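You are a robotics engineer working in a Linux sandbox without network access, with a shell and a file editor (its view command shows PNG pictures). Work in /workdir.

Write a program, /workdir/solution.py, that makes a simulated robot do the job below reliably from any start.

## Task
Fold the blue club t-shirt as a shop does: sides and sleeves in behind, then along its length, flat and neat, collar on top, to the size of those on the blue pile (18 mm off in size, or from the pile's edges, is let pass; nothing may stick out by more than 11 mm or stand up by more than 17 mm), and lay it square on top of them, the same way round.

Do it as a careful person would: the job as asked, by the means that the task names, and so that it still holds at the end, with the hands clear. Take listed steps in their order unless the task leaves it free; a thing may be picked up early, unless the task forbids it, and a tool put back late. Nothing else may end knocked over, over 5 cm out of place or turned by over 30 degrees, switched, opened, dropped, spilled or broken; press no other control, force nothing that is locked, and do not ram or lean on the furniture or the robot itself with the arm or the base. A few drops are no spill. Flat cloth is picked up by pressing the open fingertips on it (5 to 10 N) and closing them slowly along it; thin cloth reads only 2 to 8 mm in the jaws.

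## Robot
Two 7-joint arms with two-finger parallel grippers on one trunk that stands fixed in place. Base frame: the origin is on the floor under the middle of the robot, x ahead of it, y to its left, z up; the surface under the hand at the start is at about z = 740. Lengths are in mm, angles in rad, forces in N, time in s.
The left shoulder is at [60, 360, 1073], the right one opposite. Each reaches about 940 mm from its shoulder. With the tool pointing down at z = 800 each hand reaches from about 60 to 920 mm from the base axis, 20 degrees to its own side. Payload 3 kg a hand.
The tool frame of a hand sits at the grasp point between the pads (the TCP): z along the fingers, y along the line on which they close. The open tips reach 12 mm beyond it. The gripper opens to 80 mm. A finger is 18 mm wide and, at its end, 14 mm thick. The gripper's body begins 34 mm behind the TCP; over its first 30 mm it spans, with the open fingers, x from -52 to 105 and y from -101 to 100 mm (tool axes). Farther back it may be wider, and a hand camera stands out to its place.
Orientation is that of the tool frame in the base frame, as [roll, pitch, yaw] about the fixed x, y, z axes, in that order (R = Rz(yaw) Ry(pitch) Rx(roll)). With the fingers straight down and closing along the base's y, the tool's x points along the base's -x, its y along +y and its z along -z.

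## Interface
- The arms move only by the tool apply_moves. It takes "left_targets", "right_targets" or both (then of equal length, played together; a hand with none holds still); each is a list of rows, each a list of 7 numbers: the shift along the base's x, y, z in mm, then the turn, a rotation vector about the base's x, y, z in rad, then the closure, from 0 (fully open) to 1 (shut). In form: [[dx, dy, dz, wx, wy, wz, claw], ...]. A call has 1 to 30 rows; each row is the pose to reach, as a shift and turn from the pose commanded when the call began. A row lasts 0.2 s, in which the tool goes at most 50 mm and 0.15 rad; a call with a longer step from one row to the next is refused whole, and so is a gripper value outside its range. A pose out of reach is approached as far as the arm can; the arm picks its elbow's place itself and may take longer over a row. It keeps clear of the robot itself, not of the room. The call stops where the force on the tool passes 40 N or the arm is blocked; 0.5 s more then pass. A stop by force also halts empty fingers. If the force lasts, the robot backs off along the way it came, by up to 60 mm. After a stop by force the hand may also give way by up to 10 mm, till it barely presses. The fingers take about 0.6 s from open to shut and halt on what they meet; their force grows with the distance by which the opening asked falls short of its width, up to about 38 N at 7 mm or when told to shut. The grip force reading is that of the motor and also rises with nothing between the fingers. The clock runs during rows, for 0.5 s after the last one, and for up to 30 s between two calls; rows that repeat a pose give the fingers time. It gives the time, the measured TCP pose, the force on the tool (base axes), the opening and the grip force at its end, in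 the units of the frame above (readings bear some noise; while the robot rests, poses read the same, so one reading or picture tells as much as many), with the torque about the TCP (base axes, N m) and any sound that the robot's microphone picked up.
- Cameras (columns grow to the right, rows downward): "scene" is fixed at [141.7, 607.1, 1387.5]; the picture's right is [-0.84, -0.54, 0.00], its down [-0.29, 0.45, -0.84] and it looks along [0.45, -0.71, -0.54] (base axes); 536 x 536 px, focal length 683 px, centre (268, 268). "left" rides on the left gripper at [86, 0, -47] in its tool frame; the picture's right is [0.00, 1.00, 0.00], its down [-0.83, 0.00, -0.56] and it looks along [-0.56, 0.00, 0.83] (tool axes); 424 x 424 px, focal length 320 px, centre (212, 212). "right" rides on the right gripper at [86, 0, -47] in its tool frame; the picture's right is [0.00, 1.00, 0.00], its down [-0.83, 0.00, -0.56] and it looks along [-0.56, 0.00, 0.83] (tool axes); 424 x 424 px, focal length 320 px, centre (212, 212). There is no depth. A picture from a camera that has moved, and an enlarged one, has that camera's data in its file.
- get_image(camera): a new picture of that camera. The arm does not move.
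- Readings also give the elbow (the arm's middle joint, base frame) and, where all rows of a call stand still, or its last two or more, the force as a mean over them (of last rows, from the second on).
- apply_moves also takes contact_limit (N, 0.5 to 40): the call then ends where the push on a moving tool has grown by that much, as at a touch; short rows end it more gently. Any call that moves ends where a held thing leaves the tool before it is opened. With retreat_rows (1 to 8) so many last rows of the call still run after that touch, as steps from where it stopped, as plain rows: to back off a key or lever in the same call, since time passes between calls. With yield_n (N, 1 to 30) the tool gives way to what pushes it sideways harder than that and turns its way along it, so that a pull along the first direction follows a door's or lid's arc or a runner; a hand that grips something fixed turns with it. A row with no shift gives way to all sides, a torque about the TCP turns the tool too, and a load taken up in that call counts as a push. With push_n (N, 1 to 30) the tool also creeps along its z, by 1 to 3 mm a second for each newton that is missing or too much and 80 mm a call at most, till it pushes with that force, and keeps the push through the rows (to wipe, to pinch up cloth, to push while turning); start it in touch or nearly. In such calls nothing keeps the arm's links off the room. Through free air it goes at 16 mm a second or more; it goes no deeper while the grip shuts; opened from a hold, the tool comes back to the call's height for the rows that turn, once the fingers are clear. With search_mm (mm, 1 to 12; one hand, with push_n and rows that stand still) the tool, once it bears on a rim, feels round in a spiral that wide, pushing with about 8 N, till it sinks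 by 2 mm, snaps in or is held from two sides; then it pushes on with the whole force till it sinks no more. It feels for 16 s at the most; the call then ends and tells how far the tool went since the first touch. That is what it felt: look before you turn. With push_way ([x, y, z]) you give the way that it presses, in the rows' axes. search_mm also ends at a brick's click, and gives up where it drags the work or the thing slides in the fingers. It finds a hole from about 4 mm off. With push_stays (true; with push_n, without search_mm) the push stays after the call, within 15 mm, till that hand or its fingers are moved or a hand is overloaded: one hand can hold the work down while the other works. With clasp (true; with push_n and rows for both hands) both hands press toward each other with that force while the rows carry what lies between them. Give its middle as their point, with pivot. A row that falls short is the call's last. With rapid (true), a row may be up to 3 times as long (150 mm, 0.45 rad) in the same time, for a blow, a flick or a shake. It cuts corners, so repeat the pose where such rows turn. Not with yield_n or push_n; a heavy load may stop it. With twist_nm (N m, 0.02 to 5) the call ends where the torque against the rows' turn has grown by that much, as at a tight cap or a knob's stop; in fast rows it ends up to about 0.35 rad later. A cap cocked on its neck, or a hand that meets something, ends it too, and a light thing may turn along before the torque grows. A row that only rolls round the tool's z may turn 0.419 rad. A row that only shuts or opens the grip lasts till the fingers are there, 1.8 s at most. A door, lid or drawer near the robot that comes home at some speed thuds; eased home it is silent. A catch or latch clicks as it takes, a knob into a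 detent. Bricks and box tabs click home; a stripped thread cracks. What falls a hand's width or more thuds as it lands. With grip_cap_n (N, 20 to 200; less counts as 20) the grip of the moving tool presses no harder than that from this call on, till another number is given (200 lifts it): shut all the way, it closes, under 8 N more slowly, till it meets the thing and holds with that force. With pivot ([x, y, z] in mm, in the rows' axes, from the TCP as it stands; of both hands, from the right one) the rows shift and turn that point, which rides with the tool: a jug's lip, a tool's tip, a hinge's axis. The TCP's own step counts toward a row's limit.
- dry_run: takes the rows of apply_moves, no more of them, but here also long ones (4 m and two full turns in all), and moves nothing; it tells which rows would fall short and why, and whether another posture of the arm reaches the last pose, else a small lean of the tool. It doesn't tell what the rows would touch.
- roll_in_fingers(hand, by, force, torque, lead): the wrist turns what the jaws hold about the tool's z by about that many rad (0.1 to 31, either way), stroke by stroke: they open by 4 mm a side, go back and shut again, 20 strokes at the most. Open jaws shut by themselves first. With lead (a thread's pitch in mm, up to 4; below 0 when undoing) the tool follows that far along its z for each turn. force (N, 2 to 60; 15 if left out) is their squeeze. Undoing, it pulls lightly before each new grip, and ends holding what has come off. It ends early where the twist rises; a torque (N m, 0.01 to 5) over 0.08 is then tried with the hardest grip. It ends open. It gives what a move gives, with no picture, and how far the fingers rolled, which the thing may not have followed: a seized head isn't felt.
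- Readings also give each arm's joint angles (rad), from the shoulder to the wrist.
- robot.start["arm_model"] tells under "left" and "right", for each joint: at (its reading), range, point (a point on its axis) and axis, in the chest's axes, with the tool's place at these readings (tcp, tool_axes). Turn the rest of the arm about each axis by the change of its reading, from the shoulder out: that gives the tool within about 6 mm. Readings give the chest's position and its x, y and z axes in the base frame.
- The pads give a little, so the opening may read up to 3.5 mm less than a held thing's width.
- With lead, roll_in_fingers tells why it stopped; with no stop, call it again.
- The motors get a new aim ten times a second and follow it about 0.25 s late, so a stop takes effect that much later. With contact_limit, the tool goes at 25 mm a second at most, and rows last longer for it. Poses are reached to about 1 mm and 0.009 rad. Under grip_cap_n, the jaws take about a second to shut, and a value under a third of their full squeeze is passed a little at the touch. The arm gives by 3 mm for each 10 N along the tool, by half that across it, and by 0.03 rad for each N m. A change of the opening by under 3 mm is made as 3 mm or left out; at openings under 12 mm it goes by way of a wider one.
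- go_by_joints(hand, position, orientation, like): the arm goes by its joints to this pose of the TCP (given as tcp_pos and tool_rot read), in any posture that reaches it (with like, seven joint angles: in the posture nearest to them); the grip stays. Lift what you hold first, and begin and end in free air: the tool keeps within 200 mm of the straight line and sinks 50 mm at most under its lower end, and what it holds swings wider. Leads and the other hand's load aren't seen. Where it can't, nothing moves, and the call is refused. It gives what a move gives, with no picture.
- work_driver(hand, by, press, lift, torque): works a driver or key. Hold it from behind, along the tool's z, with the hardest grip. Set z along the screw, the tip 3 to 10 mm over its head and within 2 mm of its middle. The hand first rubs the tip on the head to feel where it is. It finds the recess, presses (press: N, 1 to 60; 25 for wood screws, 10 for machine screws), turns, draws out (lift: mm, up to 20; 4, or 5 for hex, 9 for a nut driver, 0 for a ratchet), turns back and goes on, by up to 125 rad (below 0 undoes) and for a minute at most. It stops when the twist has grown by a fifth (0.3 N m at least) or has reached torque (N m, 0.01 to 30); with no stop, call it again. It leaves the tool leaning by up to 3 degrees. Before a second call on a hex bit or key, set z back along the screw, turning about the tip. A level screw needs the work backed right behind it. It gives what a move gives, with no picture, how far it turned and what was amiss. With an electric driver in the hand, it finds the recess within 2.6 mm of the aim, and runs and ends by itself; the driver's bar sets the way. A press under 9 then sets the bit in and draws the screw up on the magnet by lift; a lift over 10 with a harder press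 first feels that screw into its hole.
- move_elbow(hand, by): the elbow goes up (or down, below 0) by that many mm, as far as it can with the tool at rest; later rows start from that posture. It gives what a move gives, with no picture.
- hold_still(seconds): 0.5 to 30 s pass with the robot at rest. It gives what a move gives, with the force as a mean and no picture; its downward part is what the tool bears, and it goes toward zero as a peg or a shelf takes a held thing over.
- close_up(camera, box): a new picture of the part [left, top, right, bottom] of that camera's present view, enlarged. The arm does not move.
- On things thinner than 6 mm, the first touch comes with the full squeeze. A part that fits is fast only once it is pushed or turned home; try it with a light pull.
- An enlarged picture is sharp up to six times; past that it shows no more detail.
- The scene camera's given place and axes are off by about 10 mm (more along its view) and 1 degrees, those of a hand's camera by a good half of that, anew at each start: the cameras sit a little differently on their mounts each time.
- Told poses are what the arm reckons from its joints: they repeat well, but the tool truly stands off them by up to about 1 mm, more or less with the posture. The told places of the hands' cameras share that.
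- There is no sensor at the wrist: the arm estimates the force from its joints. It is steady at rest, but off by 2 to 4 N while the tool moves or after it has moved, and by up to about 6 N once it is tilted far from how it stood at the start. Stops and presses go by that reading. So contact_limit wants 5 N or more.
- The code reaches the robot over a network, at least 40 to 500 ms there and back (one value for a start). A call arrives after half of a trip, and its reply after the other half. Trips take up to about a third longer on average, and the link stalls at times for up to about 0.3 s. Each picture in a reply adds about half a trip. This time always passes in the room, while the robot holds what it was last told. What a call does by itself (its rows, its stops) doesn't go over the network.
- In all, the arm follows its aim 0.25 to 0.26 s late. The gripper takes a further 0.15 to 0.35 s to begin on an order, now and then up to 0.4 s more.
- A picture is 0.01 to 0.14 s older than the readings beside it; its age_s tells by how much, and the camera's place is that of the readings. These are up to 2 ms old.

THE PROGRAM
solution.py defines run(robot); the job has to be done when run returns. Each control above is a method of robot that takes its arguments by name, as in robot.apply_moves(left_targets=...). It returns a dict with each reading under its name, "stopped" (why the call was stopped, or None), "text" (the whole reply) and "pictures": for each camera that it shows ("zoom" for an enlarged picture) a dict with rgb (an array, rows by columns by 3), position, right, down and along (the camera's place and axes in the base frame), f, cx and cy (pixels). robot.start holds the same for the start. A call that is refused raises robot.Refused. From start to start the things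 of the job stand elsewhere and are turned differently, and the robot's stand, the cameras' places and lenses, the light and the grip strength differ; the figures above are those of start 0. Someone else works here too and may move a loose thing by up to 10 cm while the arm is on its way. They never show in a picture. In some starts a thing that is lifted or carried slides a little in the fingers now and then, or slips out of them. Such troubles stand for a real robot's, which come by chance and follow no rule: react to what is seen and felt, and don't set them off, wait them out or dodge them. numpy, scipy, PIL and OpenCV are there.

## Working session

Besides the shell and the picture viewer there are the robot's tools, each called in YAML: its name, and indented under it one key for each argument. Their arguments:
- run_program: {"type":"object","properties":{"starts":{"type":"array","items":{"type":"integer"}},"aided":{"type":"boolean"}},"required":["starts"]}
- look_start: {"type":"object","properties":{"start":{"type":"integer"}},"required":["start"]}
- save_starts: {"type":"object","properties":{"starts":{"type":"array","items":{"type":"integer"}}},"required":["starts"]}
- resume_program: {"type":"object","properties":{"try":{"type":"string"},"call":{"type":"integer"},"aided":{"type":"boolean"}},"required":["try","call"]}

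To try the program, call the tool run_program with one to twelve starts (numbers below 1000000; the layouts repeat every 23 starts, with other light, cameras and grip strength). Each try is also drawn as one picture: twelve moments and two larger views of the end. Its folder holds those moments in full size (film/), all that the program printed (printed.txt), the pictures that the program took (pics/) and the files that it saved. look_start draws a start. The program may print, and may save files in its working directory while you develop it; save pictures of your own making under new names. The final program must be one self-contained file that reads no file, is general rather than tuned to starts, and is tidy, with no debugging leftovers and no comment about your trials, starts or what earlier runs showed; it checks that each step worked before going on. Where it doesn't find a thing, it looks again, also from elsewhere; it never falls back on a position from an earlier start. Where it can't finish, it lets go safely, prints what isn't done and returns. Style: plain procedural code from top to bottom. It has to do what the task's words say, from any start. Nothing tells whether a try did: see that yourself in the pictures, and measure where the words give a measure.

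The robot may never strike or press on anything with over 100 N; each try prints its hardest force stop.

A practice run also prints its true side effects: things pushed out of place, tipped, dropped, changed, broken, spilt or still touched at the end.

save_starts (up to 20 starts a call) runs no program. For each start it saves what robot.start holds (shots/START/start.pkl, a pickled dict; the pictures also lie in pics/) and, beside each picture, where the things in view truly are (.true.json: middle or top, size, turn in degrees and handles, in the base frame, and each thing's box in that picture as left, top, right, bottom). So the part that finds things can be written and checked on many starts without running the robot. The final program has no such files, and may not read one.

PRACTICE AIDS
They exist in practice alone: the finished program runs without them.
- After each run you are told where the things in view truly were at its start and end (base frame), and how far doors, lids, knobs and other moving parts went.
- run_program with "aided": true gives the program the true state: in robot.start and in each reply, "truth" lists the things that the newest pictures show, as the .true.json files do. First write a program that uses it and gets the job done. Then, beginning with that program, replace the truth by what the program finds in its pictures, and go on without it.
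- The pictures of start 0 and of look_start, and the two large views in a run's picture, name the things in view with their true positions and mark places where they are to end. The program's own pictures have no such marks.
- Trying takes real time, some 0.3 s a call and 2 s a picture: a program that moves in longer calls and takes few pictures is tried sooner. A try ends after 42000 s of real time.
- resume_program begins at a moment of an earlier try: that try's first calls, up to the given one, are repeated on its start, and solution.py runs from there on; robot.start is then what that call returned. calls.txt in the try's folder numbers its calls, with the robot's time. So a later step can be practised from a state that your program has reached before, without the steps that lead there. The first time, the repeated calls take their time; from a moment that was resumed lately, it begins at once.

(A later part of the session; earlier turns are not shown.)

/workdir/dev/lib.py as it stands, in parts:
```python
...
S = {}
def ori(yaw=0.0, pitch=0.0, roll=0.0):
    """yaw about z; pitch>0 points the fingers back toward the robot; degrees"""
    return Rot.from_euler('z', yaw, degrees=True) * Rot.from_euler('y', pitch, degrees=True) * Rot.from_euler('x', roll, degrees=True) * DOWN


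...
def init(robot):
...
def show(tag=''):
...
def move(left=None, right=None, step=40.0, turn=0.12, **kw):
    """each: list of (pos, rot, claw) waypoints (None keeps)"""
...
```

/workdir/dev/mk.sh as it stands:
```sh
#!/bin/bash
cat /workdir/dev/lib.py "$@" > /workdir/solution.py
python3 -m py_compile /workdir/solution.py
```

run_program:
  starts: [0]
  aided: true

```text
start 0: the program ran to its end; ended at 25 s after 13 calls; force stops 0; side effects: club tee is still touched; picture: runs/004_start0/film.png
truly, at the start (base frame, mm): blue club t-shirt middle [577.0, 90.0, 742.0], its own corners (two of the hem, then the upper outer ends) [[311.0, 263.0, 742.0], [324.0, -102.0, 743.0], [713.0, -180.0, 743.0], [694.0, 368.0, 743.0]], the middle of its top edge [801.0, 97.0, 742.0], 100% lying open; folded blue t-shirt middle [580.0, -407.0, 771.0], turned -84.0 degrees; folded blue t-shirt middle [592.0, -398.0, 750.0], turned -87.0 degrees
truly, at the end (base frame, mm): blue club t-shirt middle [542.0, 102.0, 1083.0], its own corners (two of the hem, then the upper outer ends) [[470.0, 237.0, 841.0], [519.0, -16.0, 826.0], [608.0, -28.0, 1123.0], [591.0, 283.0, 1140.0]], the middle of its top edge [595.0, 101.0, 1260.0], 18% lying open
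ue: [0.25, -0.14, 0.09]
right_gripper_width: 40.0
right_gripper_force: 0.0
right_joint angles: [0.417, 1.349, 0.014, 0.693, -0.005, 1.096, 0.422]
right_elbow: [357.9, -226.9, 1062.0]
left joints allow a turn about the tool's z of: [4.189, -2.094]
right joints allow a turn about the tool's z of: [1.745, -4.189]
chest position: [-0.3, 0.2, 1072.9]
chest axes: [[1.0, 0.0, 0.0003], [0.0, 1.0, 0.0], [-0.0003, 0.0, 1.0]]
[closed] t=19.4 real=213 stop=None pics=[]
     left [776.1, 224.4, 754.5] F [0.8, -4.9, 7.3] w 3.4 15.3
     right [783.8, -30.9, 754.5] F [-0.6, 2.9, 7.7] w 3.2 13.6
     {'centre': [587.0, 90.0, 743.0], 'top_z': 759.0, 'own_corners': [[321.0, 263.0, 742.0], [335.0, -100.0, 743.0], [731.0, -168.0, 741.0], [717.0, 352.0, 742.0]], 'lies_open': 1.0, 'neck': [797.0, 98.0, 742.0]}
time: 19.4
left_tcp_pos: [776.1, 224.4, 754.5]
left_tool_rot: [-3.127, -0.002, 3.136]
left_force: [0.8, -4.9, 7.3]
left_mean force: [0.95, -4.02, 7.03]
left_wrist_torque: [-0.04, 0.36, 0.18]
left_gripper_width: 3.4
left_gripper_force: 15.3
left_joint angles: [0.124, 1.004, 0.079, 1.353, -0.073, 0.787, 0.211]
left_elbow: [368.0, 314.8, 1173.0]
right_tcp_pos: [783.8, -30.9, 754.5]
right_tool_rot: [3.131, -0.002, -3.138]
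right_force: [-0.6, 2.9, 7.7]
right_mean force: [-0.52, 2.5, 6.96]
right_wrist_torque: [0.09, -0.13, 0.04]
right_gripper_width: 3.2
right_gripper_force: 13.6
right_joint angles: [0.419, 1.361, 0.016, 0.67, -0.005, 1.107, 0.421]
right_elbow: [357.8, -225.9, 1058.0]
left joints allow a turn about the tool's z of: [4.189, -2.094]
right joints allow a turn about the tool's z of: [1.745, -4.189]
chest position: [-0.4, 0.2, 1072.9]
chest axes: [[1.0, 0.0, 0.0004], [0.0, 1.0, 0.0], [-0.0004, 0.0, 1.0]]
[lifted] t=20.9 real=235 stop=None pics=[]
     left [763.6, 227.6, 843.9] F [-0.3, -4.0, -0.6] w 3.4 15.9
     right [771.6, -33.5, 843.3] F [0.2, 3.9, 0.3] w 3.2 13.8
     {'centre': [598.0, 92.0, 763.0], 'top_z': 847.0, 'own_corners': [[337.0, 265.0, 742.0], [353.0, -100.0, 742.0], [764.0, -136.0, 742.0], [749.0, 317.0, 741.0]], 'lies_open': 0.92, 'neck': [783.0, 101.0, 831.0]}
[lifted2] t=24.9 real=283 stop=None pics=[]
     left [575.5, 227.3, 1270.7] F [-0.6, -4.2, -0.3] w 3.4 15.8
     right [583.6, -33.8, 1270.1] F [-0.1, 1.9, -1.1] w 3.2 13.8
     {'centre': [544.0, 101.0, 1083.0], 'top_z': 1274.0, 'own_corners': [[474.0, 231.0, 840.0], [524.0, -12.0, 825.0], [606.0, -34.0, 1121.0], [586.0, 286.0, 1140.0]], 'lies_open': 0.17, 'neck': [596.0, 101.0, 1260.0]}
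```

View /workdir/runs/004_start0/film.png

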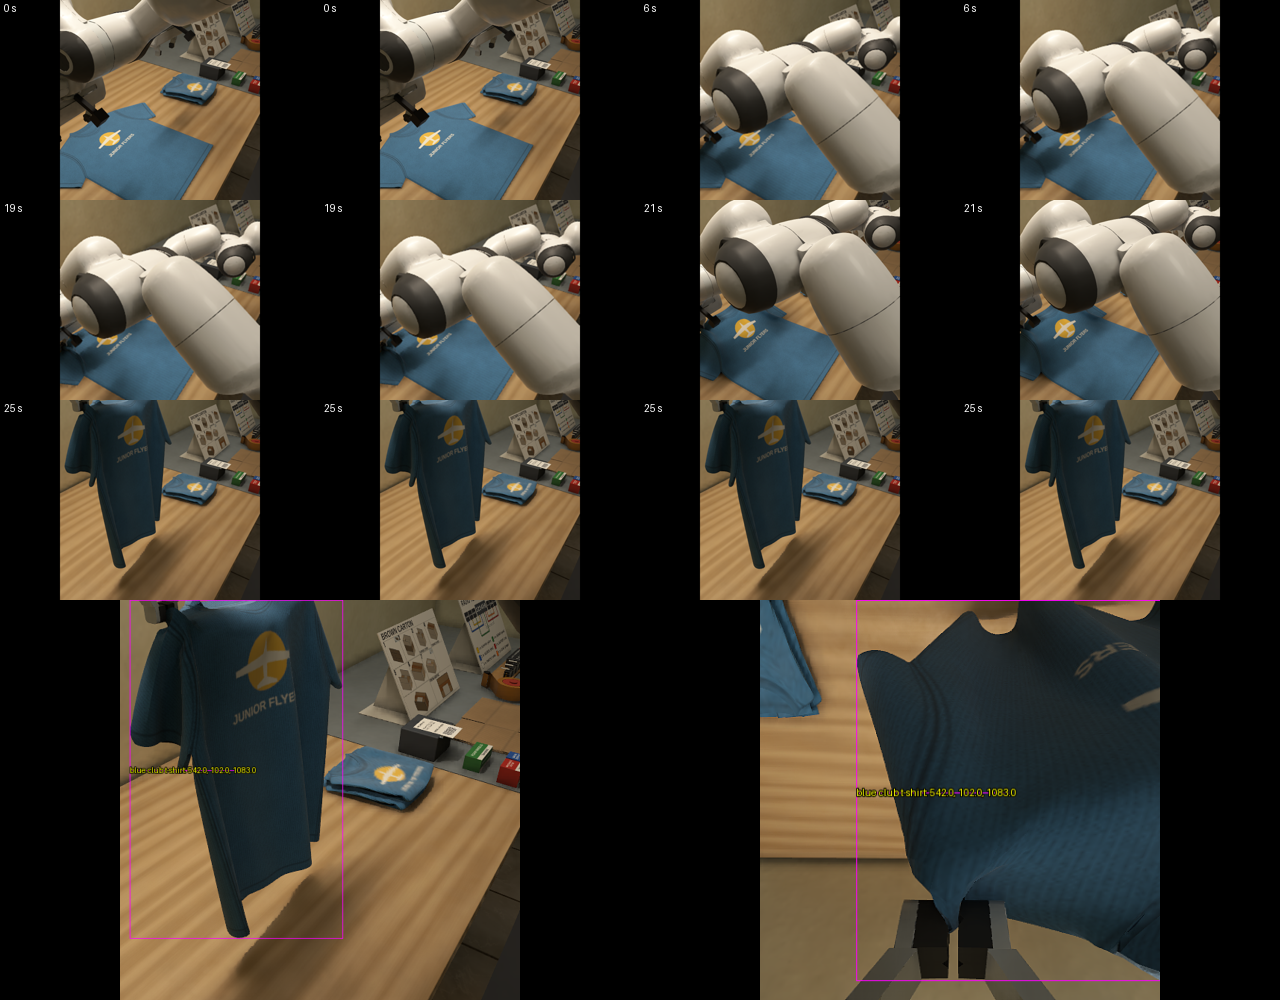

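```bash
cd /workdir/runs/004_start0; ls -R . | head -60; cat calls.txt; head -70 printed.txt
```

```text
.:
L0.pkl
L1.pkl
L2.pkl
R0.pkl
S1.pkl
S2.pkl
calls.txt
film
film.png
pics
printed.txt
solution.py

./film:
00_0s.png
01_0s.png
02_6s.png
03_6s.png
04_19s.png
05_19s.png
06_21s.png
07_21s.png
08_25s.png
09_25s.png
10_25s.png
11_25s.png

./pics:
000_left.json
000_left.png
000_right.json
000_right.png
000_scene.json
000_scene.png
002_left.json
002_left.png
003_right.json
003_right.png
011_left.json
011_left.png
012_scene.json
012_scene.png
014_left.json
014_left.png
015_scene.json
015_scene.png
1 1.8 s apply_moves
2 1.8 s get_image
3 1.9 s get_image
4 5.8 s apply_moves
5 7.8 s apply_moves
6 9.4 s apply_moves
7 19.4 s apply_moves
8 20.9 s apply_moves
9 21.0 s get_image
10 21.1 s get_image
11 24.9 s apply_moves
12 24.9 s get_image
13 25.0 s get_image
[start] t=0.0 real=0 stop=None pics=['scene', 'right', 'left']
     left [534.6, 333.7, 1023.5] F [0.0, 0.0, 0.0] w 80.0 0.1
     right [574.9, -138.1, 1055.9] F [0.0, 0.0, 0.0] w 80.0 0.0
     {'centre': [577.0, 90.0, 742.0], 'top_z': 747.0, 'own_corners': [[311.0, 263.0, 742.0], [324.0, -102.0, 743.0], [713.0, -180.0, 743.0], [694.0, 368.0, 743.0]], 'lies_open': 1.0, 'neck': [801.0, 97.0, 742.0]}
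dict_keys(['stopped', 'text', 'time', 'left_tcp_pos', 'left_tool_rot', 'left_force', 'left_wrist_torque', 'left_gripper_width', 'left_gripper_force', 'left_joint angles', 'left_elbow', 'right_tcp_pos', 'right_tool_rot', 'right_force', 'right_wrist_torque', 'right_gripper_width', 'right_gripper_force', 'right_joint angles', 'right_elbow', 'chest position', 'chest axes', 'truth', 'pictures', 'arm_model'])
[view] t=1.8 real=3 stop=None pics=[]
     left [479.7, 200.4, 1199.8] F [0.1, 1.4, -0.5] w 80.0 0.0
     right [480.0, -299.9, 1200.4] F [-0.4, -0.7, 1.0] w 80.0 0.1
     {'centre': [577.0, 90.0, 742.0], 'top_z': 747.0, 'own_corners': [[311.0, 263.0, 742.0], [324.0, -102.0, 743.0], [713.0, -180.0, 743.0], [694.0, 368.0, 743.0]], 'lies_open': 1.0, 'neck': [801.0, 97.0, 742.0]}
time: 1.8
left_tcp_pos: [479.7, 200.4, 1199.8]
left_tool_rot: [3.136, -0.52, -3.141]
left_force: [0.1, 1.4, -0.5]
left_wrist_torque: [-0.09, 0.21, 0.24]
left_gripper_width: 80.0
left_gripper_force: 0.0
left_joint angles: [0.11, -0.016, 0.18, 1.717, 0.15, 1.939, 0.304]
left_elbow: [134.0, 337.0, 1390.0]
right_tcp_pos: [480.0, -299.9, 1200.4]
right_tool_rot: [-3.138, -0.52, 3.14]
right_force: [-0.4, -0.7, 1.0]
right_wrist_torque: [0.02, -0.36, 0.0]
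right_gripper_width: 80.0
right_gripper_force: 0.1
right_joint angles: [0.178, -0.077, -0.063, 1.785, 0.054, 1.95, 0.124]
right_elbow: [117.9, -355.2, 1394.1]
left joints allow a turn about the tool's z of: [3.84, -1.745]
right joints allow a turn about the tool's z of: [1.92, -3.665]
chest position: [0.2, 0.4, 1072.9]
chest axes: [[1.0, -0.0001, -0.0002], [0.0001, 1.0, -0.0002], [0.0002, 0.0002, 1.0]]
[snapped] t=1.8 real=4 stop=None pics=[]
     left [479.7, 200.4, 1199.8] F [0.1, 1.4, -0.5] w 80.0 0.0
     right [480.0, -299.9, 1200.4] F [-0.4, -0.7, 1.0] w 80.0 0.1
     {'centre': [577.0, 90.0, 742.0], 'top_z': 747.0, 'own_corners': [[311.0, 263.0, 742.0], [324.0, -102.0, 743.0], [713.0, -180.0, 743.0], [694.0, 368.0, 743.0]], 'lies_open': 1.0, 'neck': [801.0, 97.0, 742.0]}
[above] t=5.8 real=10 stop=None pics=[]
     left [775.0, 226.3, 769.7] F [0.0, -0.3, 0.4] w 40.0 0.1
     right [782.9, -33.0, 769.7] F [-0.6, 0.3, 0.0] w 40.0 0.0
     {'centre': [577.0, 90.0, 742.0], 'top_z': 747.0, 'own_corners': [[311.0, 263.0, 742.0], [324.0, -102.0, 743.0], [713.0, -180.0, 743.0], [694.0, 368.0, 743.0]], 'lies_open': 1.0, 'neck': [801.0, 97.0, 742.0]}
[touch] t=7.8 real=28 stop=stopped in row 8 (right hand): the force on the tool changed by as much as was asked; the commanded pose now lies on the row's line, as far along as the tool got pics=[]
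     left [776.1, 226.7, 755.2] F [0.7, -0.3, 1.4] w 40.0 0.0
     right [783.1, -32.9, 754.9] F [-0.2, -1.1, 0.9] w 40.0 0.1
     {'centre': [577.0, 90.0, 742.0], 'top_z': 747.0, 'own_corners': [[311.0, 263.0, 742.0], [324.0, -102.0, 743.0], [714.0, -180.0, 742.0], [694.0, 368.0, 742.0]], 'lies_open': 1.0, 'neck': [801.0, 97.0, 742.0]}
[push] t=9.4 real=55 stop=None pics=[]
     left [776.2, 226.9, 754.4] F [1.3, 0.1, 6.2] w 40.0 0.1
     right [783.8, -32.5, 754.4] F [-1.2, -1.4, 6.2] w 40.0 0.0
     {'centre': [577.0, 90.0, 742.0], 'top_z': 747.0, 'own_corners': [[311.0, 263.0, 742.0], [324.0, -102.0, 743.0], [714.0, -180.0, 742.0], [694.0, 368.0, 742.0]], 'lies_open': 1.0, 'neck': [801.0, 98.0, 742.0]}
time: 9.4
left_tcp_pos: [776.2, 226.9, 754.4]
left_tool_rot: [-3.133, 0.0, -3.14]
left_force: [1.3, 0.1, 6.2]
left_mean force: [0.27, -0.04, 5.5]
left_wrist_torque: [-0.11, 0.21, 0.14]
left_gripper_width: 40.0
left_gripper_force: 0.1
left_joint angles: [0.126, 1.002, 0.073, 1.356, -0.075, 0.785, 0.222]
left_elbow: [366.8, 315.0, 1174.0]
right_tcp_pos: [783.8, -32.5, 754.4]
right_tool_rot: [3.133, 0.0, -3.14]
right_force: [-1.2, -1.4, 6.2]
right_mean force: [-1.1, -1.5, 5.52]
right_wrist_torque: [0.25, -0.14, 0.09]
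right_gripper_width: 40.0
right_gripper_force: 0.0
right_joint angles: [0.417, 1.349, 0.014, 0.693, -0.005, 1.096, 0.422]
right_elbow: [357.9, -226.9, 1062.0]
left joints allow a turn about the tool's z of: [4.189, -2.094]
right joints allow a turn about the tool's z of: [1.745, -4.189]
chest position: [-0.3, 0.2, 1072.9]
chest axes: [[1.0, 0.0, 0.0003], [0.0, 1.0, 0.0], [-0.0003, 0.0, 1.0]]
[closed] t=19.4 real=213 stop=None pics=[]
```

```bash
cd /workdir/runs/004_start0; python3 -c "
from PIL import Image
fs=['002_left','003_right','011_left','014_left']
W=Image.new('RGB',(1280,1280))
for i,f in enumerate(fs): W.paste(Image.open(f'pics/{f}.png').resize((640,640),Image.LANCZOS),((i%2)*640,(i//2)*640))
W.save('/tmp/m.png')"; cat pics/002_left.json; python3 -c "import mujoco" ; python3 -c "import numba"; which gcc g++ cc clang; pip list 2>/dev/null
```

```text
{"position": [428.9, 201.2, 1283.6], "right": [0.0023, 1.0, 0.0029], "down": [0.9972, -0.0026, 0.0746], "along": [0.0746, 0.0026, -0.9972], "f": 319.6, "cx": 212.0, "cy": 212.0, "age_s": 0.1}Traceback (most recent call last):
  File "<string>", line 1, in <module>
    import numba
ModuleNotFoundError: No module named 'numba'
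which: no gcc in (/usr/local/sbin:/usr/local/bin:/usr/sbin:/usr/bin:/sbin:/bin)
which: no g++ in (/usr/local/sbin:/usr/local/bin:/usr/sbin:/usr/bin:/sbin:/bin)
which: no cc in (/usr/local/sbin:/usr/local/bin:/usr/sbin:/usr/bin:/sbin:/bin)
which: no clang in (/usr/local/sbin:/usr/local/bin:/usr/sbin:/usr/bin:/sbin:/bin)
```

View /tmp/m.png

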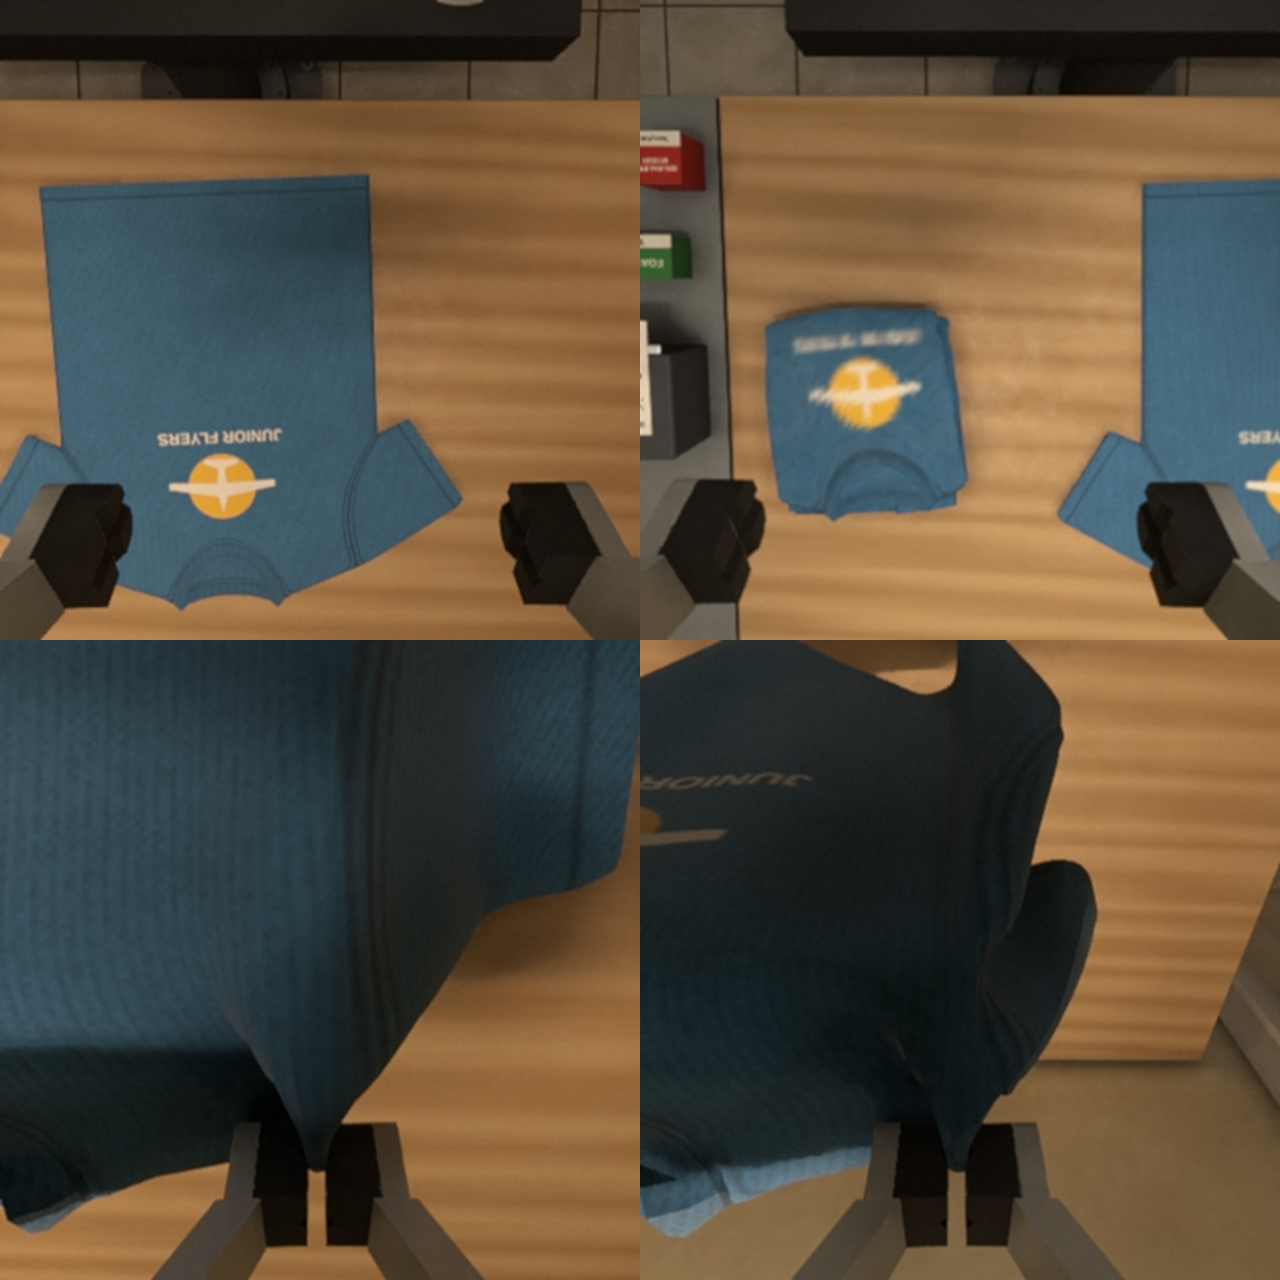

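```bash
cd /workdir/dev; python3 -c "
import importlib.metadata as m
print(sorted((d.metadata['Name'],d.version) for d in m.distributions()))"
cat > ortho.py <<'EOF'
import numpy as np, cv2, pickle, json, sys
from PIL import Image
def load(path):
    if path.endswith('.pkl'): return pickle.load(open(path,'rb'))
    d=json.load(open(path[:-4]+'.json')); d['rgb']=np.array(Image.open(path).convert('RGB')); return d
def ortho(pic,z=742,x0=150,x1=1000,y0=-750,y1=600,res=1.0):
    xs=np.arange(x1,x0,-res); ys=np.arange(y1,y0,-res)
    X,Y=np.meshgrid(xs,ys,indexing='ij')
    P=np.stack([X,Y,np.full_like(X,z)],-1)-np.array(pic['position'])
    d=P@np.array(pic['along'])
    u=pic['cx']+pic['f']*(P@np.array(pic['right']))/d-0.5
    v=pic['cy']+pic['f']*(P@np.array(pic['down']))/d-0.5
    u[d<1]=-9
    return cv2.remap(pic['rgb'],u.astype('f4'),v.astype('f4'),cv2.INTER_CUBIC)
def grid(im,x0=150,x1=1000,y0=-750,y1=600,res=1.0,step=50):
    im=im.copy(); o=im.copy()
    for x in range(int(np.ceil(x0/step))*step,int(x1),step):
        r=int((x1-x)/res); cv2.line(o,(0,r),(im.shape[1],r),(255,255,255),1)
    for y in range(int(np.ceil(y0/step))*step,int(y1),step):
        c=int((y1-y)/res); cv2.line(o,(c,0),(c,im.shape[0]),(255,255,255),1)
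    im=cv2.addWeighted(im,0.8,o,0.2,0)
    for x in range(int(np.ceil(x0/step))*step,int(x1),step):
        cv2.putText(im,str(x),(0,int((x1-x)/res)),0,0.4,(255,255,0),1)
    for y in range(int(np.ceil(y0/step))*step,int(y1),step):
        cv2.putText(im,str(y),(int((y1-y)/res),12),0,0.4,(255,255,0),1)
    return im
EOF
python3 -c "
from ortho import *
a=ortho(load('../runs/004_start0/L0.pkl')); b=ortho(load('../runs/004_start0/R0.pkl'))
m=a.copy(); m[:,600:]=b[:,600:]
Image.fromarray(grid(m)).save('/tmp/m.png')"
```

```text
[('PyOpenGL', '3.1.10'), ('absl-py', '2.2.2'), ('etils', '1.12.0'), ('fsspec', '2024.12.0'), ('glfw', '2.10.0'), ('importlib_resources', '6.4.4'), ('mujoco', '3.10.0'), ('numpy', '2.3.5'), ('opencv-python-headless', '4.12.0.88'), ('pillow', '12.3.0'), ('scipy', '1.16.1'), ('typing_extensions', '4.15.0'), ('zipp', '3.21.0')]
```

View /tmp/m.png

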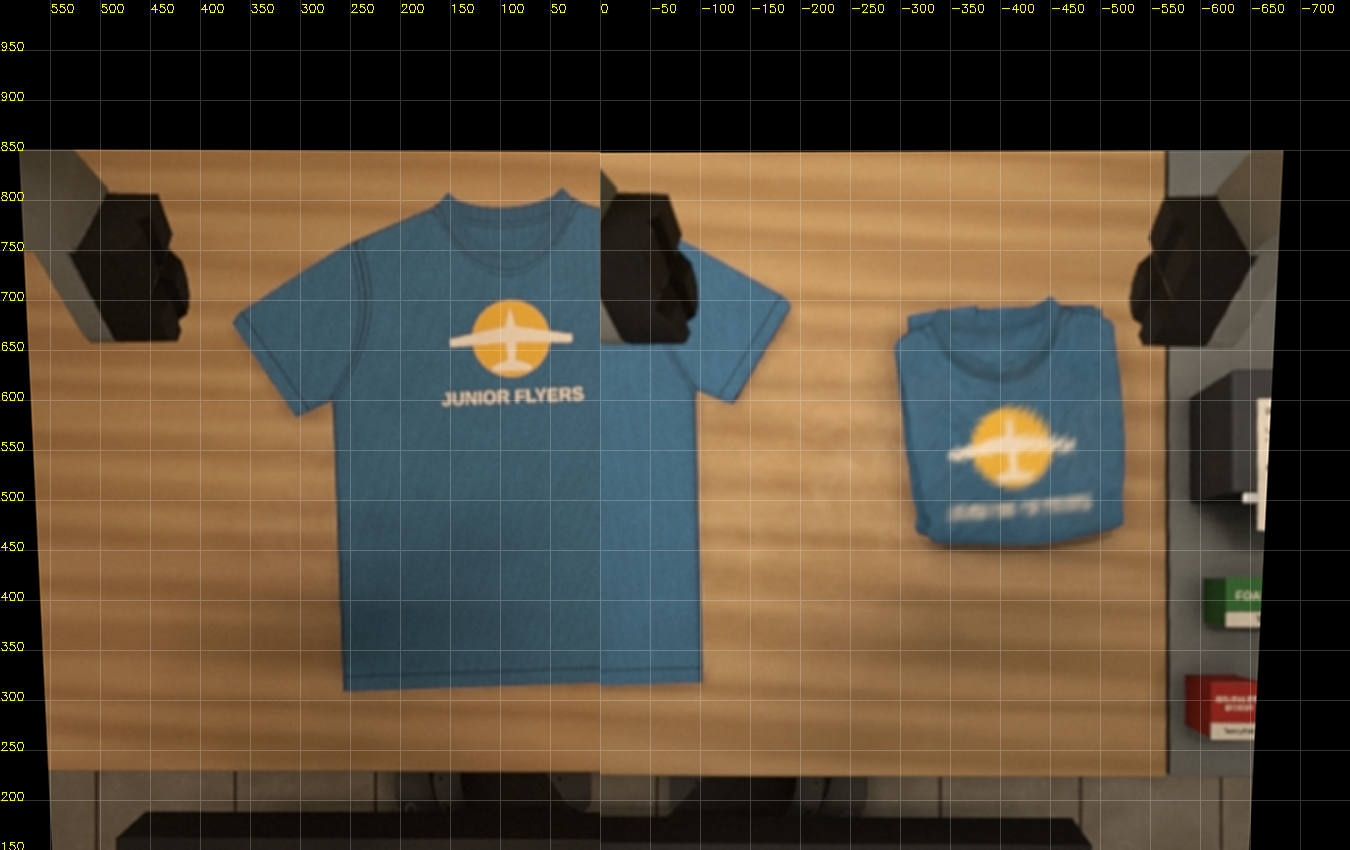

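```bash
cd /workdir/dev; cat > e2.py <<'EOF'

def run(robot):
    init(robot)
    print('clock', time.time())
    move(left=((650, 200, 1000), ori(0), 0.6), right=((350, -200, 1000), ori(0), 0.6))
    for y in (0, 100, 150, 200, 250, -50, -100, -150):
        for z in (800, 950):
            tl = np.array([760, y, z]); tr = np.array([300, y, z])
            r = move(left=(tl, ori(0, -15), None), right=(tr, ori(0), None), step=50)
            print(y, z, 'L err', np.round(S['leftp'] - tl), round((S['leftr'] * ori(0, -15).inv()).magnitude(), 2), 'R err', np.round(S['rightp'] - tr), r['left_elbow'], r['right_elbow'], r['time'], r['stopped'])
            extra = [l for l in r['text'].split('\n') if not l.startswith(('left_', 'right_', 'time', 'chest', 'left joints', 'right joints'))]
            if extra: print('     ', extra)
    print(robot.dry_run(left_targets=[[0, 400, 0, 0, 0, 0, 0.5]], right_targets=[[0, 400, 0, 0, 0, 0, 0.5]]))
    print('clock', time.time())
    show('end')
EOF
./mk.sh e2.py
```

```text
(no output)
```

run_program:
  starts: [6,29,52,75]

```text
start 6: the program ran to its end; ended at 36 s after 18 calls; force stops 0; side effects: none; picture: runs/005_start6/film.png
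truly, at the start (base frame, mm): blue club t-shirt middle [513.0, -98.0, 742.0], its own corners (two of the hem, then the upper outer ends) [[258.0, 91.0, 742.0], [249.0, -274.0, 743.0], [633.0, -376.0, 743.0], [647.0, 173.0, 743.0]], the middle of its top edge [737.0, -104.0, 742.0], 100% lying open; folded blue t-shirt middle [545.0, -524.0, 771.0], turned -82.0 degrees; folded blue t-shirt middle [557.0, -513.0, 750.0], turned -84.0 degrees
truly, at the end (base frame, mm): blue club t-shirt middle [513.0, -98.0, 742.0], its own corners (two of the hem, then the upper outer ends) [[258.0, 91.0, 742.0], [249.0, -274.0, 743.0], [633.0, -376.0, 743.0], [647.0, 173.0, 743.0]], the middle of its top edge [737.0, -104.0, 742.0], 100% lying open
clock 1798432945.8911617
0 800 L err [-1.  1. -0.] 0.01 R err [-1.  0.  0.] [334.9, 215.0, 1171.9] [194.0, -254.1, 1352.0] 4.1 None
0 950 L err [ 0. -0. -1.] 0.01 R err [-0.  0.  0.] [306.0, 231.0, 1243.9] [48.1, -310.7, 1396.0] 5.8 None
100 800 L err [ 0. -1.  1.] 0.0 R err [ 1. -1. -0.] [335.9, 256.0, 1212.9] [221.0, -217.0, 1319.0] 8.2 None
100 950 L err [ 1.  1. -0.] 0.01 R err [-0.  1.  0.] [295.1, 273.0, 1282.0] [131.1, -274.2, 1379.9] 10.6 None
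150 800 L err [-0. -2.  0.] 0.0 R err [ 0. -0. -0.] [336.9, 277.0, 1224.9] [229.0, -194.1, 1297.8] 13.1 None
150 950 L err [-0. -0. -0.] 0.01 R err [-1. -0.  0.] [288.9, 293.0, 1296.0] [161.9, -249.8, 1362.8] 14.9 None
200 800 L err [0. 0. 0.] 0.01 R err [ 1.  0. -1.] [337.0, 297.0, 1235.1] [235.0, -170.0, 1271.9] 16.7 None
200 950 L err [-0.  1. -0.] 0.01 R err [-1.  0.  1.] [285.1, 312.0, 1305.0] [185.9, -220.9, 1340.0] 19.1 None
250 800 L err [ 0. -1.  1.] 0.0 R err [ 0.  0. -0.] [336.9, 319.0, 1242.0] [234.1, -144.1, 1245.0] 21.5 None
250 950 L err [-0.  1. -1.] 0.0 R err [ 0. -0.  0.] [281.1, 330.0, 1311.0] [201.1, -188.7, 1312.1] 23.2 None
-50 800 L err [1. 2. 1.] 0.0 R err [0. 1. 0.] [334.0, 196.1, 1139.0] [185.0, -275.0, 1362.0] 26.2 None
-50 950 L err [-1. -1. -2.] 0.01 R err [ 0. -0.  0.] [312.9, 206.0, 1211.0] [-0.1, -319.1, 1391.9] 28.5 None
-100 800 L err [ 0. -1.  1.] 0.01 R err [-0. -0. -0.] [329.0, 175.1, 1079.1] [174.0, -294.0, 1371.7] 30.9 None
-100 950 L err [ 0.  1. -0.] 0.01 R err [-1. -1. -0.] [319.0, 180.0, 1156.1] [-36.0, -334.1, 1384.1] 32.6 None
-150 800 L err [-2. 28. 82.] 0.0 R err [-1. 25. 76.] [322.9, 165.8, 1069.0] [33.0, -311.8, 1395.0] 34.3 None
      ['left hand out of reach, approached as far as the arm can: row 2 (row 2: the arm is stretched; short by 8.0 mm and 0.0 rad)']
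-150 950 L err [ -2.  28. -63.] 0.01 R err [ -0.  13. -37.] [323.0, 166.1, 1070.9] [-20.1, -332.1, 1388.0] 35.3 None
      ['left hand out of reach, approached as far as the arm can: row 1 (row 1: the arm is stretched; short by 33.0 mm and 0.0 rad)']
{'stopped': None, 'text': 'every row is in reach', 'every row is in reach': '', 'pictures': {}}
clock 1798433022.763461
[end] t=35.3 real=77 stop=None pics=[]
     left [758.1, -122.1, 886.6] F [-0.4, -1.4, -1.0] w 31.9 0.0
     right [299.8, -137.0, 912.8] F [-1.0, 0.6, 0.3] w 31.9 0.0

start 29: the program ran to its end; ended at 29 s after 18 calls; force stops 0; side effects: none; picture: runs/005_start29/film.png
truly, at the start (base frame, mm): blue club t-shirt middle [513.0, -98.0, 742.0], its own corners (two of the hem, then the upper outer ends) [[258.0, 91.0, 742.0], [249.0, -274.0, 743.0], [633.0, -376.0, 743.0], [647.0, 173.0, 743.0]], the middle of its top edge [737.0, -104.0, 742.0], 100% lying open; folded blue t-shirt middle [545.0, -524.0, 771.0], turned -82.0 degrees; folded blue t-shirt middle [557.0, -513.0, 750.0], turned -84.0 degrees
truly, at the end (base frame, mm): blue club t-shirt middle [513.0, -98.0, 742.0], its own corners (two of the hem, then the upper outer ends) [[258.0, 91.0, 742.0], [249.0, -274.0, 743.0], [633.0, -376.0, 743.0], [647.0, 173.0, 743.0]], the middle of its top edge [737.0, -104.0, 742.0], 100% lying open
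clock 1798432947.2832897
0 800 L err [-1.  0. -0.] 0.01 R err [-0.  0. -0.] [336.1, 217.1, 1173.1] [194.9, -254.0, 1350.9] 3.6 None
0 950 L err [0. 0. 1.] 0.01 R err [0. 0. 1.] [306.1, 231.8, 1245.0] [48.0, -311.0, 1396.0] 5.1 None
100 800 L err [-0. -2. -1.] 0.01 R err [ 0.  0. -1.] [337.2, 256.0, 1211.2] [219.1, -215.1, 1318.0] 7.2 None
100 950 L err [ 0.  2. -0.] 0.01 R err [ 0. -0.  1.] [296.1, 276.0, 1283.0] [128.1, -273.9, 1381.0] 9.3 None
150 800 L err [ 0. -1.  1.] 0.01 R err [ 0. -0.  0.] [337.0, 278.2, 1226.1] [225.1, -192.1, 1299.0] 11.4 None
150 950 L err [-1.  0. -1.] 0.0 R err [ 1. -0. -1.] [290.0, 294.0, 1295.8] [163.1, -249.9, 1362.9] 12.6 None
200 800 L err [ 0.  1. -0.] 0.0 R err [-0.  1.  0.] [337.0, 299.9, 1235.2] [231.1, -168.2, 1273.9] 14.1 None
200 950 L err [-0. -1.  1.] 0.01 R err [-0. -0. -1.] [284.9, 311.9, 1304.9] [187.1, -221.0, 1339.9] 15.5 None
250 800 L err [ 1. -1.  2.] 0.01 R err [-0.  1.  0.] [337.1, 324.1, 1241.2] [232.0, -142.9, 1246.1] 17.0 None
250 950 L err [-0.  2. -3.] 0.0 R err [ 0. -0.  0.] [282.9, 334.0, 1309.8] [202.1, -188.0, 1312.1] 18.9 None
-50 800 L err [0. 2. 0.] 0.0 R err [1. 1. 0.] [333.9, 195.9, 1139.9] [187.1, -277.0, 1361.9] 21.6 None
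-50 950 L err [-0. -2. -1.] 0.0 R err [-1.  0.  0.] [313.1, 206.8, 1211.0] [1.0, -320.0, 1392.0] 23.5 None
-100 800 L err [-0. -1.  1.] 0.0 R err [-0. -2. -1.] [328.8, 175.0, 1080.1] [174.8, -295.0, 1371.9] 25.6 None
-100 950 L err [-0.  0. -0.] 0.0 R err [-0.  0. -0.] [318.9, 180.9, 1158.9] [-33.9, -334.0, 1385.0] 27.1 None
-150 800 L err [-1. 27. 75.] 0.0 R err [ 0. 13. 38.] [322.9, 166.0, 1073.2] [89.0, -303.0, 1393.2] 28.3 None
      ['left hand out of reach, approached as far as the arm can: row 3 (row 3: the arm is stretched; short by 40.0 mm and 0.0 rad)']
-150 950 L err [ -3.  26. -67.] 0.0 R err [ -0.   8. -75.] [322.0, 166.0, 1066.3] [25.0, -316.1, 1394.9] 29.1 None
      ['left hand out of reach, approached as far as the arm can: row 1 (row 1: the arm is stretched; short by 18.0 mm and 0.0 rad)']
{'stopped': None, 'text': 'every row is in reach', 'every row is in reach': '', 'pictures': {}}
clock 1798433012.012429
[end] t=29.1 real=65 stop=None pics=[]
     left [757.0, -124.5, 883.4] F [-1.2, 1.4, -1.8] w 31.9 0.0
     right [299.8, -141.9, 875.2] F [-0.2, -0.2, 1.8] w 32.1 0.0

start 52: the program ran to its end; ended at 31 s after 18 calls; force stops 0; side effects: none; picture: runs/005_start52/film.png
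truly, at the start (base frame, mm): blue club t-shirt middle [513.0, -98.0, 742.0], its own corners (two of the hem, then the upper outer ends) [[258.0, 91.0, 742.0], [249.0, -274.0, 743.0], [633.0, -376.0, 743.0], [647.0, 173.0, 743.0]], the middle of its top edge [737.0, -104.0, 742.0], 100% lying open; folded blue t-shirt middle [545.0, -524.0, 771.0], turned -82.0 degrees; folded blue t-shirt middle [557.0, -513.0, 750.0], turned -84.0 degrees
truly, at the end (base frame, mm): blue club t-shirt middle [513.0, -98.0, 742.0], its own corners (two of the hem, then the upper outer ends) [[258.0, 91.0, 742.0], [249.0, -274.0, 743.0], [633.0, -376.0, 743.0], [647.0, 173.0, 743.0]], the middle of its top edge [737.0, -104.0, 742.0], 100% lying open
clock 1798432947.086102
0 800 L err [-1. -0.  0.] 0.01 R err [0. 1. 1.] [332.9, 211.0, 1174.0] [193.0, -254.0, 1351.8] 4.7 None
0 950 L err [ 0.  1. -0.] 0.01 R err [-0. -1. -1.] [306.1, 227.9, 1243.0] [48.0, -311.4, 1396.1] 5.8 None
100 800 L err [-0. -0.  0.] 0.01 R err [-0. -0. -0.] [334.9, 253.0, 1212.9] [215.8, -214.0, 1319.9] 8.0 None
100 950 L err [0. 1. 0.] 0.01 R err [0. 0. 1.] [292.9, 269.1, 1283.0] [128.1, -272.8, 1380.1] 9.3 None
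150 800 L err [0. 0. 0.] 0.0 R err [-0.  0. -0.] [336.0, 274.1, 1226.1] [224.0, -191.0, 1299.1] 10.8 None
150 950 L err [-0. -1. -0.] 0.01 R err [ 0. -0.  0.] [288.0, 290.0, 1295.8] [162.0, -250.0, 1363.0] 12.1 None
200 800 L err [-0. -1. -0.] 0.0 R err [-0. -0. -0.] [336.1, 293.8, 1235.0] [228.9, -168.0, 1274.9] 14.3 None
200 950 L err [1. 1. 0.] 0.01 R err [-0.  0.  1.] [284.1, 308.1, 1304.9] [185.7, -220.9, 1340.1] 16.6 None
250 800 L err [ 0. -0.  0.] 0.01 R err [ 0.  0. -0.] [337.0, 318.0, 1240.8] [230.9, -142.0, 1246.0] 17.9 None
250 950 L err [-0.  0.  0.] 0.01 R err [ 0. -0.  0.] [280.8, 326.9, 1310.9] [201.1, -187.9, 1312.0] 20.1 None
-50 800 L err [ 1.  1. -0.] 0.0 R err [ 0.  1. -1.] [332.1, 192.0, 1138.2] [185.9, -274.8, 1362.0] 22.8 None
-50 950 L err [-1. -2. -0.] 0.0 R err [-0. -0.  0.] [311.1, 203.1, 1212.0] [5.2, -323.0, 1392.9] 24.9 None
-100 800 L err [-0.  1.  1.] 0.0 R err [ 0.  0. -0.] [328.1, 174.0, 1083.1] [174.0, -293.1, 1372.0] 27.0 None
-100 950 L err [-0.  0. -1.] 0.0 R err [-1. -0. -0.] [318.2, 179.1, 1157.9] [-35.0, -334.9, 1384.9] 28.4 None
-150 800 L err [-1. 28. 82.] 0.01 R err [-1. 25. 75.] [323.0, 166.0, 1067.0] [33.8, -312.0, 1394.9] 29.6 None
      ['left hand out of reach, approached as far as the arm can: row 2 (row 2: the arm is stretched; short by 8.0 mm and 0.0 rad)']
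-150 950 L err [ -1.  27. -62.] 0.01 R err [  0.  12. -37.] [322.0, 166.1, 1073.9] [-20.0, -331.9, 1388.1] 31.3 None
      ['left hand out of reach, approached as far as the arm can: row 1 (row 1: the arm is stretched; short by 31.0 mm and 0.0 rad)']
{'stopped': None, 'text': 'every row is in reach', 'every row is in reach': '', 'pictures': {}}
clock 1798433016.739039
[end] t=31.3 real=70 stop=None pics=[]
     left [758.6, -122.6, 888.2] F [0.5, -0.5, -0.2] w 31.9 0.1
     right [300.3, -137.7, 912.6] F [-0.8, 0.8, -0.2] w 31.9 0.1

start 75: the program ran to its end; ended at 32 s after 18 calls; force stops 0; side effects: none; picture: runs/005_start75/film.png
truly, at the start (base frame, mm): blue club t-shirt middle [513.0, -98.0, 742.0], its own corners (two of the hem, then the upper outer ends) [[258.0, 91.0, 742.0], [249.0, -274.0, 743.0], [633.0, -376.0, 743.0], [647.0, 173.0, 743.0]], the middle of its top edge [737.0, -104.0, 742.0], 100% lying open; folded blue t-shirt middle [545.0, -524.0, 771.0], turned -82.0 degrees; folded blue t-shirt middle [557.0, -513.0, 750.0], turned -84.0 degrees
truly, at the end (base frame, mm): blue club t-shirt middle [513.0, -98.0, 742.0], its own corners (two of the hem, then the upper outer ends) [[258.0, 91.0, 742.0], [249.0, -274.0, 743.0], [633.0, -376.0, 743.0], [647.0, 173.0, 743.0]], the middle of its top edge [737.0, -104.0, 742.0], 100% lying open
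clock 1798432947.552896
0 800 L err [-0. -0. -0.] 0.0 R err [-0.  0. -0.] [331.9, 209.9, 1172.1] [193.0, -253.0, 1352.1] 4.5 None
0 950 L err [ 0.  0. -1.] 0.01 R err [-0. -0.  0.] [304.0, 225.0, 1243.1] [47.9, -312.2, 1396.1] 6.1 None
100 800 L err [ 0. -0.  1.] 0.0 R err [ 1.  0. -0.] [334.1, 251.0, 1212.9] [219.9, -216.0, 1319.1] 7.9 None
100 950 L err [ 0.  0. -1.] 0.0 R err [-1.  0.  0.] [293.1, 267.9, 1282.9] [129.1, -274.1, 1380.8] 9.6 None
150 800 L err [0. 0. 1.] 0.01 R err [0. 0. 0.] [335.1, 271.1, 1225.1] [227.1, -192.9, 1297.9] 11.3 None
150 950 L err [-1. -0. -0.] 0.0 R err [-0. -0.  0.] [287.0, 288.1, 1296.0] [161.1, -249.2, 1362.9] 13.1 None
200 800 L err [-0. -2.  1.] 0.01 R err [ 0. -0.  0.] [334.9, 290.9, 1235.1] [229.0, -167.0, 1275.1] 15.5 None
200 950 L err [ 1.  1. -1.] 0.01 R err [1. 1. 0.] [283.8, 306.0, 1304.0] [186.1, -219.8, 1340.2] 16.9 None
250 800 L err [ 0. -0.  1.] 0.01 R err [-1. -0. -0.] [336.1, 316.0, 1242.0] [230.0, -143.1, 1248.0] 18.7 None
250 950 L err [ 0.  0. -1.] 0.0 R err [-0.  0.  0.] [281.9, 324.8, 1310.0] [200.9, -187.1, 1311.0] 21.1 None
-50 800 L err [-2. -1. -1.] 0.0 R err [ 0. -0. -0.] [329.9, 189.1, 1138.8] [182.1, -274.1, 1363.0] 23.4 None
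-50 950 L err [1. 1. 2.] 0.0 R err [-0.  1. -0.] [309.9, 203.0, 1212.0] [7.0, -323.9, 1393.0] 25.2 None
-100 800 L err [-0.  0. -1.] 0.0 R err [1. 0. 1.] [326.9, 171.9, 1078.1] [170.9, -292.9, 1373.0] 27.0 None
-100 950 L err [1. 0. 1.] 0.0 R err [-0. -1. -1.] [318.0, 178.1, 1157.0] [-33.0, -335.9, 1385.0] 28.7 None
-150 800 L err [-2. 26. 76.] 0.01 R err [-0. 13. 37.] [323.0, 166.0, 1058.0] [89.0, -303.2, 1393.0] 30.5 None
      ['left hand out of reach, approached as far as the arm can: row 3 (row 3: the arm is stretched; short by 40.0 mm and 0.0 rad)']
-150 950 L err [ -3.  25. -67.] 0.01 R err [ -0.   9. -75.] [322.0, 165.1, 1073.9] [26.1, -316.9, 1395.0] 31.5 None
      ['left hand out of reach, approached as far as the arm can: row 1 (row 1: the arm is stretched; short by 18.0 mm and 0.0 rad)']
{'stopped': None, 'text': 'every row is in reach', 'every row is in reach': '', 'pictures': {}}
clock 1798433019.3286474
[end] t=31.5 real=72 stop=None pics=[]
     left [756.6, -125.4, 882.9] F [-0.1, -0.2, 0.8] w 31.9 0.0
     right [299.7, -141.2, 874.9] F [-1.4, 1.1, 1.8] w 32.2 0.1
```

```bash
cd /workdir/runs; grep clock */printed.txt; ls
```

```text
005_start29/printed.txt:clock 1798432947.2832897
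005_start29/printed.txt:clock 1798433012.012429
005_start52/printed.txt:clock 1798432947.086102
005_start52/printed.txt:clock 1798433016.739039
005_start6/printed.txt:clock 1798432945.8911617
005_start6/printed.txt:clock 1798433022.763461
005_start75/printed.txt:clock 1798432947.552896
005_start75/printed.txt:clock 1798433019.3286474
002_start1
004_start0
005_start29
005_start52
005_start6
005_start75
```

save_starts:
  starts: [29,52,75,98,121,144,167,190,213,236,259]

```text
shots/29: start.pkl, pics/000_scene.true.json, pics/000_right.true.json, pics/000_left.true.json
shots/52: start.pkl, pics/000_scene.true.json, pics/000_right.true.json, pics/000_left.true.json
shots/75: start.pkl, pics/000_scene.true.json, pics/000_right.true.json, pics/000_left.true.json
shots/98: start.pkl, pics/000_scene.true.json, pics/000_right.true.json, pics/000_left.true.json
shots/121: start.pkl, pics/000_scene.true.json, pics/000_right.true.json, pics/000_left.true.json
shots/144: start.pkl, pics/000_scene.true.json, pics/000_right.true.json, pics/000_left.true.json
shots/167: start.pkl, pics/000_scene.true.json, pics/000_right.true.json, pics/000_left.true.json
shots/190: start.pkl, pics/000_scene.true.json, pics/000_right.true.json, pics/000_left.true.json
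shots/213: start.pkl, pics/000_scene.true.json, pics/000_right.true.json, pics/000_left.true.json
shots/236: start.pkl, pics/000_scene.true.json, pics/000_right.true.json, pics/000_left.true.json
shots/259: start.pkl, pics/000_scene.true.json, pics/000_right.true.json, pics/000_left.true.json
```

```bash
cd /workdir/dev; python3 -c "
import pickle
for s in [6,29, 52, 75, 98, 121, 144, 167, 190, 213, 236, 259]:
    d=pickle.load(open(f'../shots/{s}/start.pkl','rb')); print(s,d['left_tcp_pos'],d['right_tcp_pos'],d['pictures']['scene']['position'],d['pictures']['left']['f'])
"
```

```text
6 [603.6, 210.0, 1018.3] [487.0, -260.7, 1058.4] [ 901.7  -95.  1488.8] 319.6
29 [646.5, 255.1, 1050.8] [475.3, -284.3, 1062.7] [ 915.7  167.1 1534.8] 319.6
52 [528.3, 187.9, 1037.3] [550.6, -342.8, 995.1] [ 856.4 -380.2 1438.1] 319.6
75 [568.8, 105.5, 1039.3] [586.8, -316.3, 1050.0] [  279.6 -1016.1  1471.1] 319.6
98 [560.0, 208.2, 1056.6] [512.2, -360.0, 1010.3] [ 843.6 -433.4 1467.1] 319.6
121 [539.3, 96.9, 1034.2] [483.4, -298.0, 1059.0] [ 931.9 -176.5 1372.8] 319.6
144 [662.7, 208.2, 984.0] [485.7, -226.2, 1048.5] [ 949.8  263.3 1399.4] 319.6
167 [552.7, 204.5, 1027.2] [466.9, -300.2, 1059.5] [ 856.8  233.4 1442.4] 319.6
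190 [594.5, 194.8, 1020.1] [546.4, -328.5, 1041.9] [ 868.2 -162.9 1531.9] 319.6
213 [620.6, 196.8, 1046.4] [443.5, -290.5, 1047.9] [ 280.9  553.4 1355.9] 319.6
236 [587.1, 113.0, 1019.1] [475.4, -325.2, 973.1] [ 778.  -516.2 1395.1] 319.6
259 [505.1, 192.8, 1034.3] [531.2, -349.6, 974.0] [ 791.9  184.  1498.8] 319.6
```

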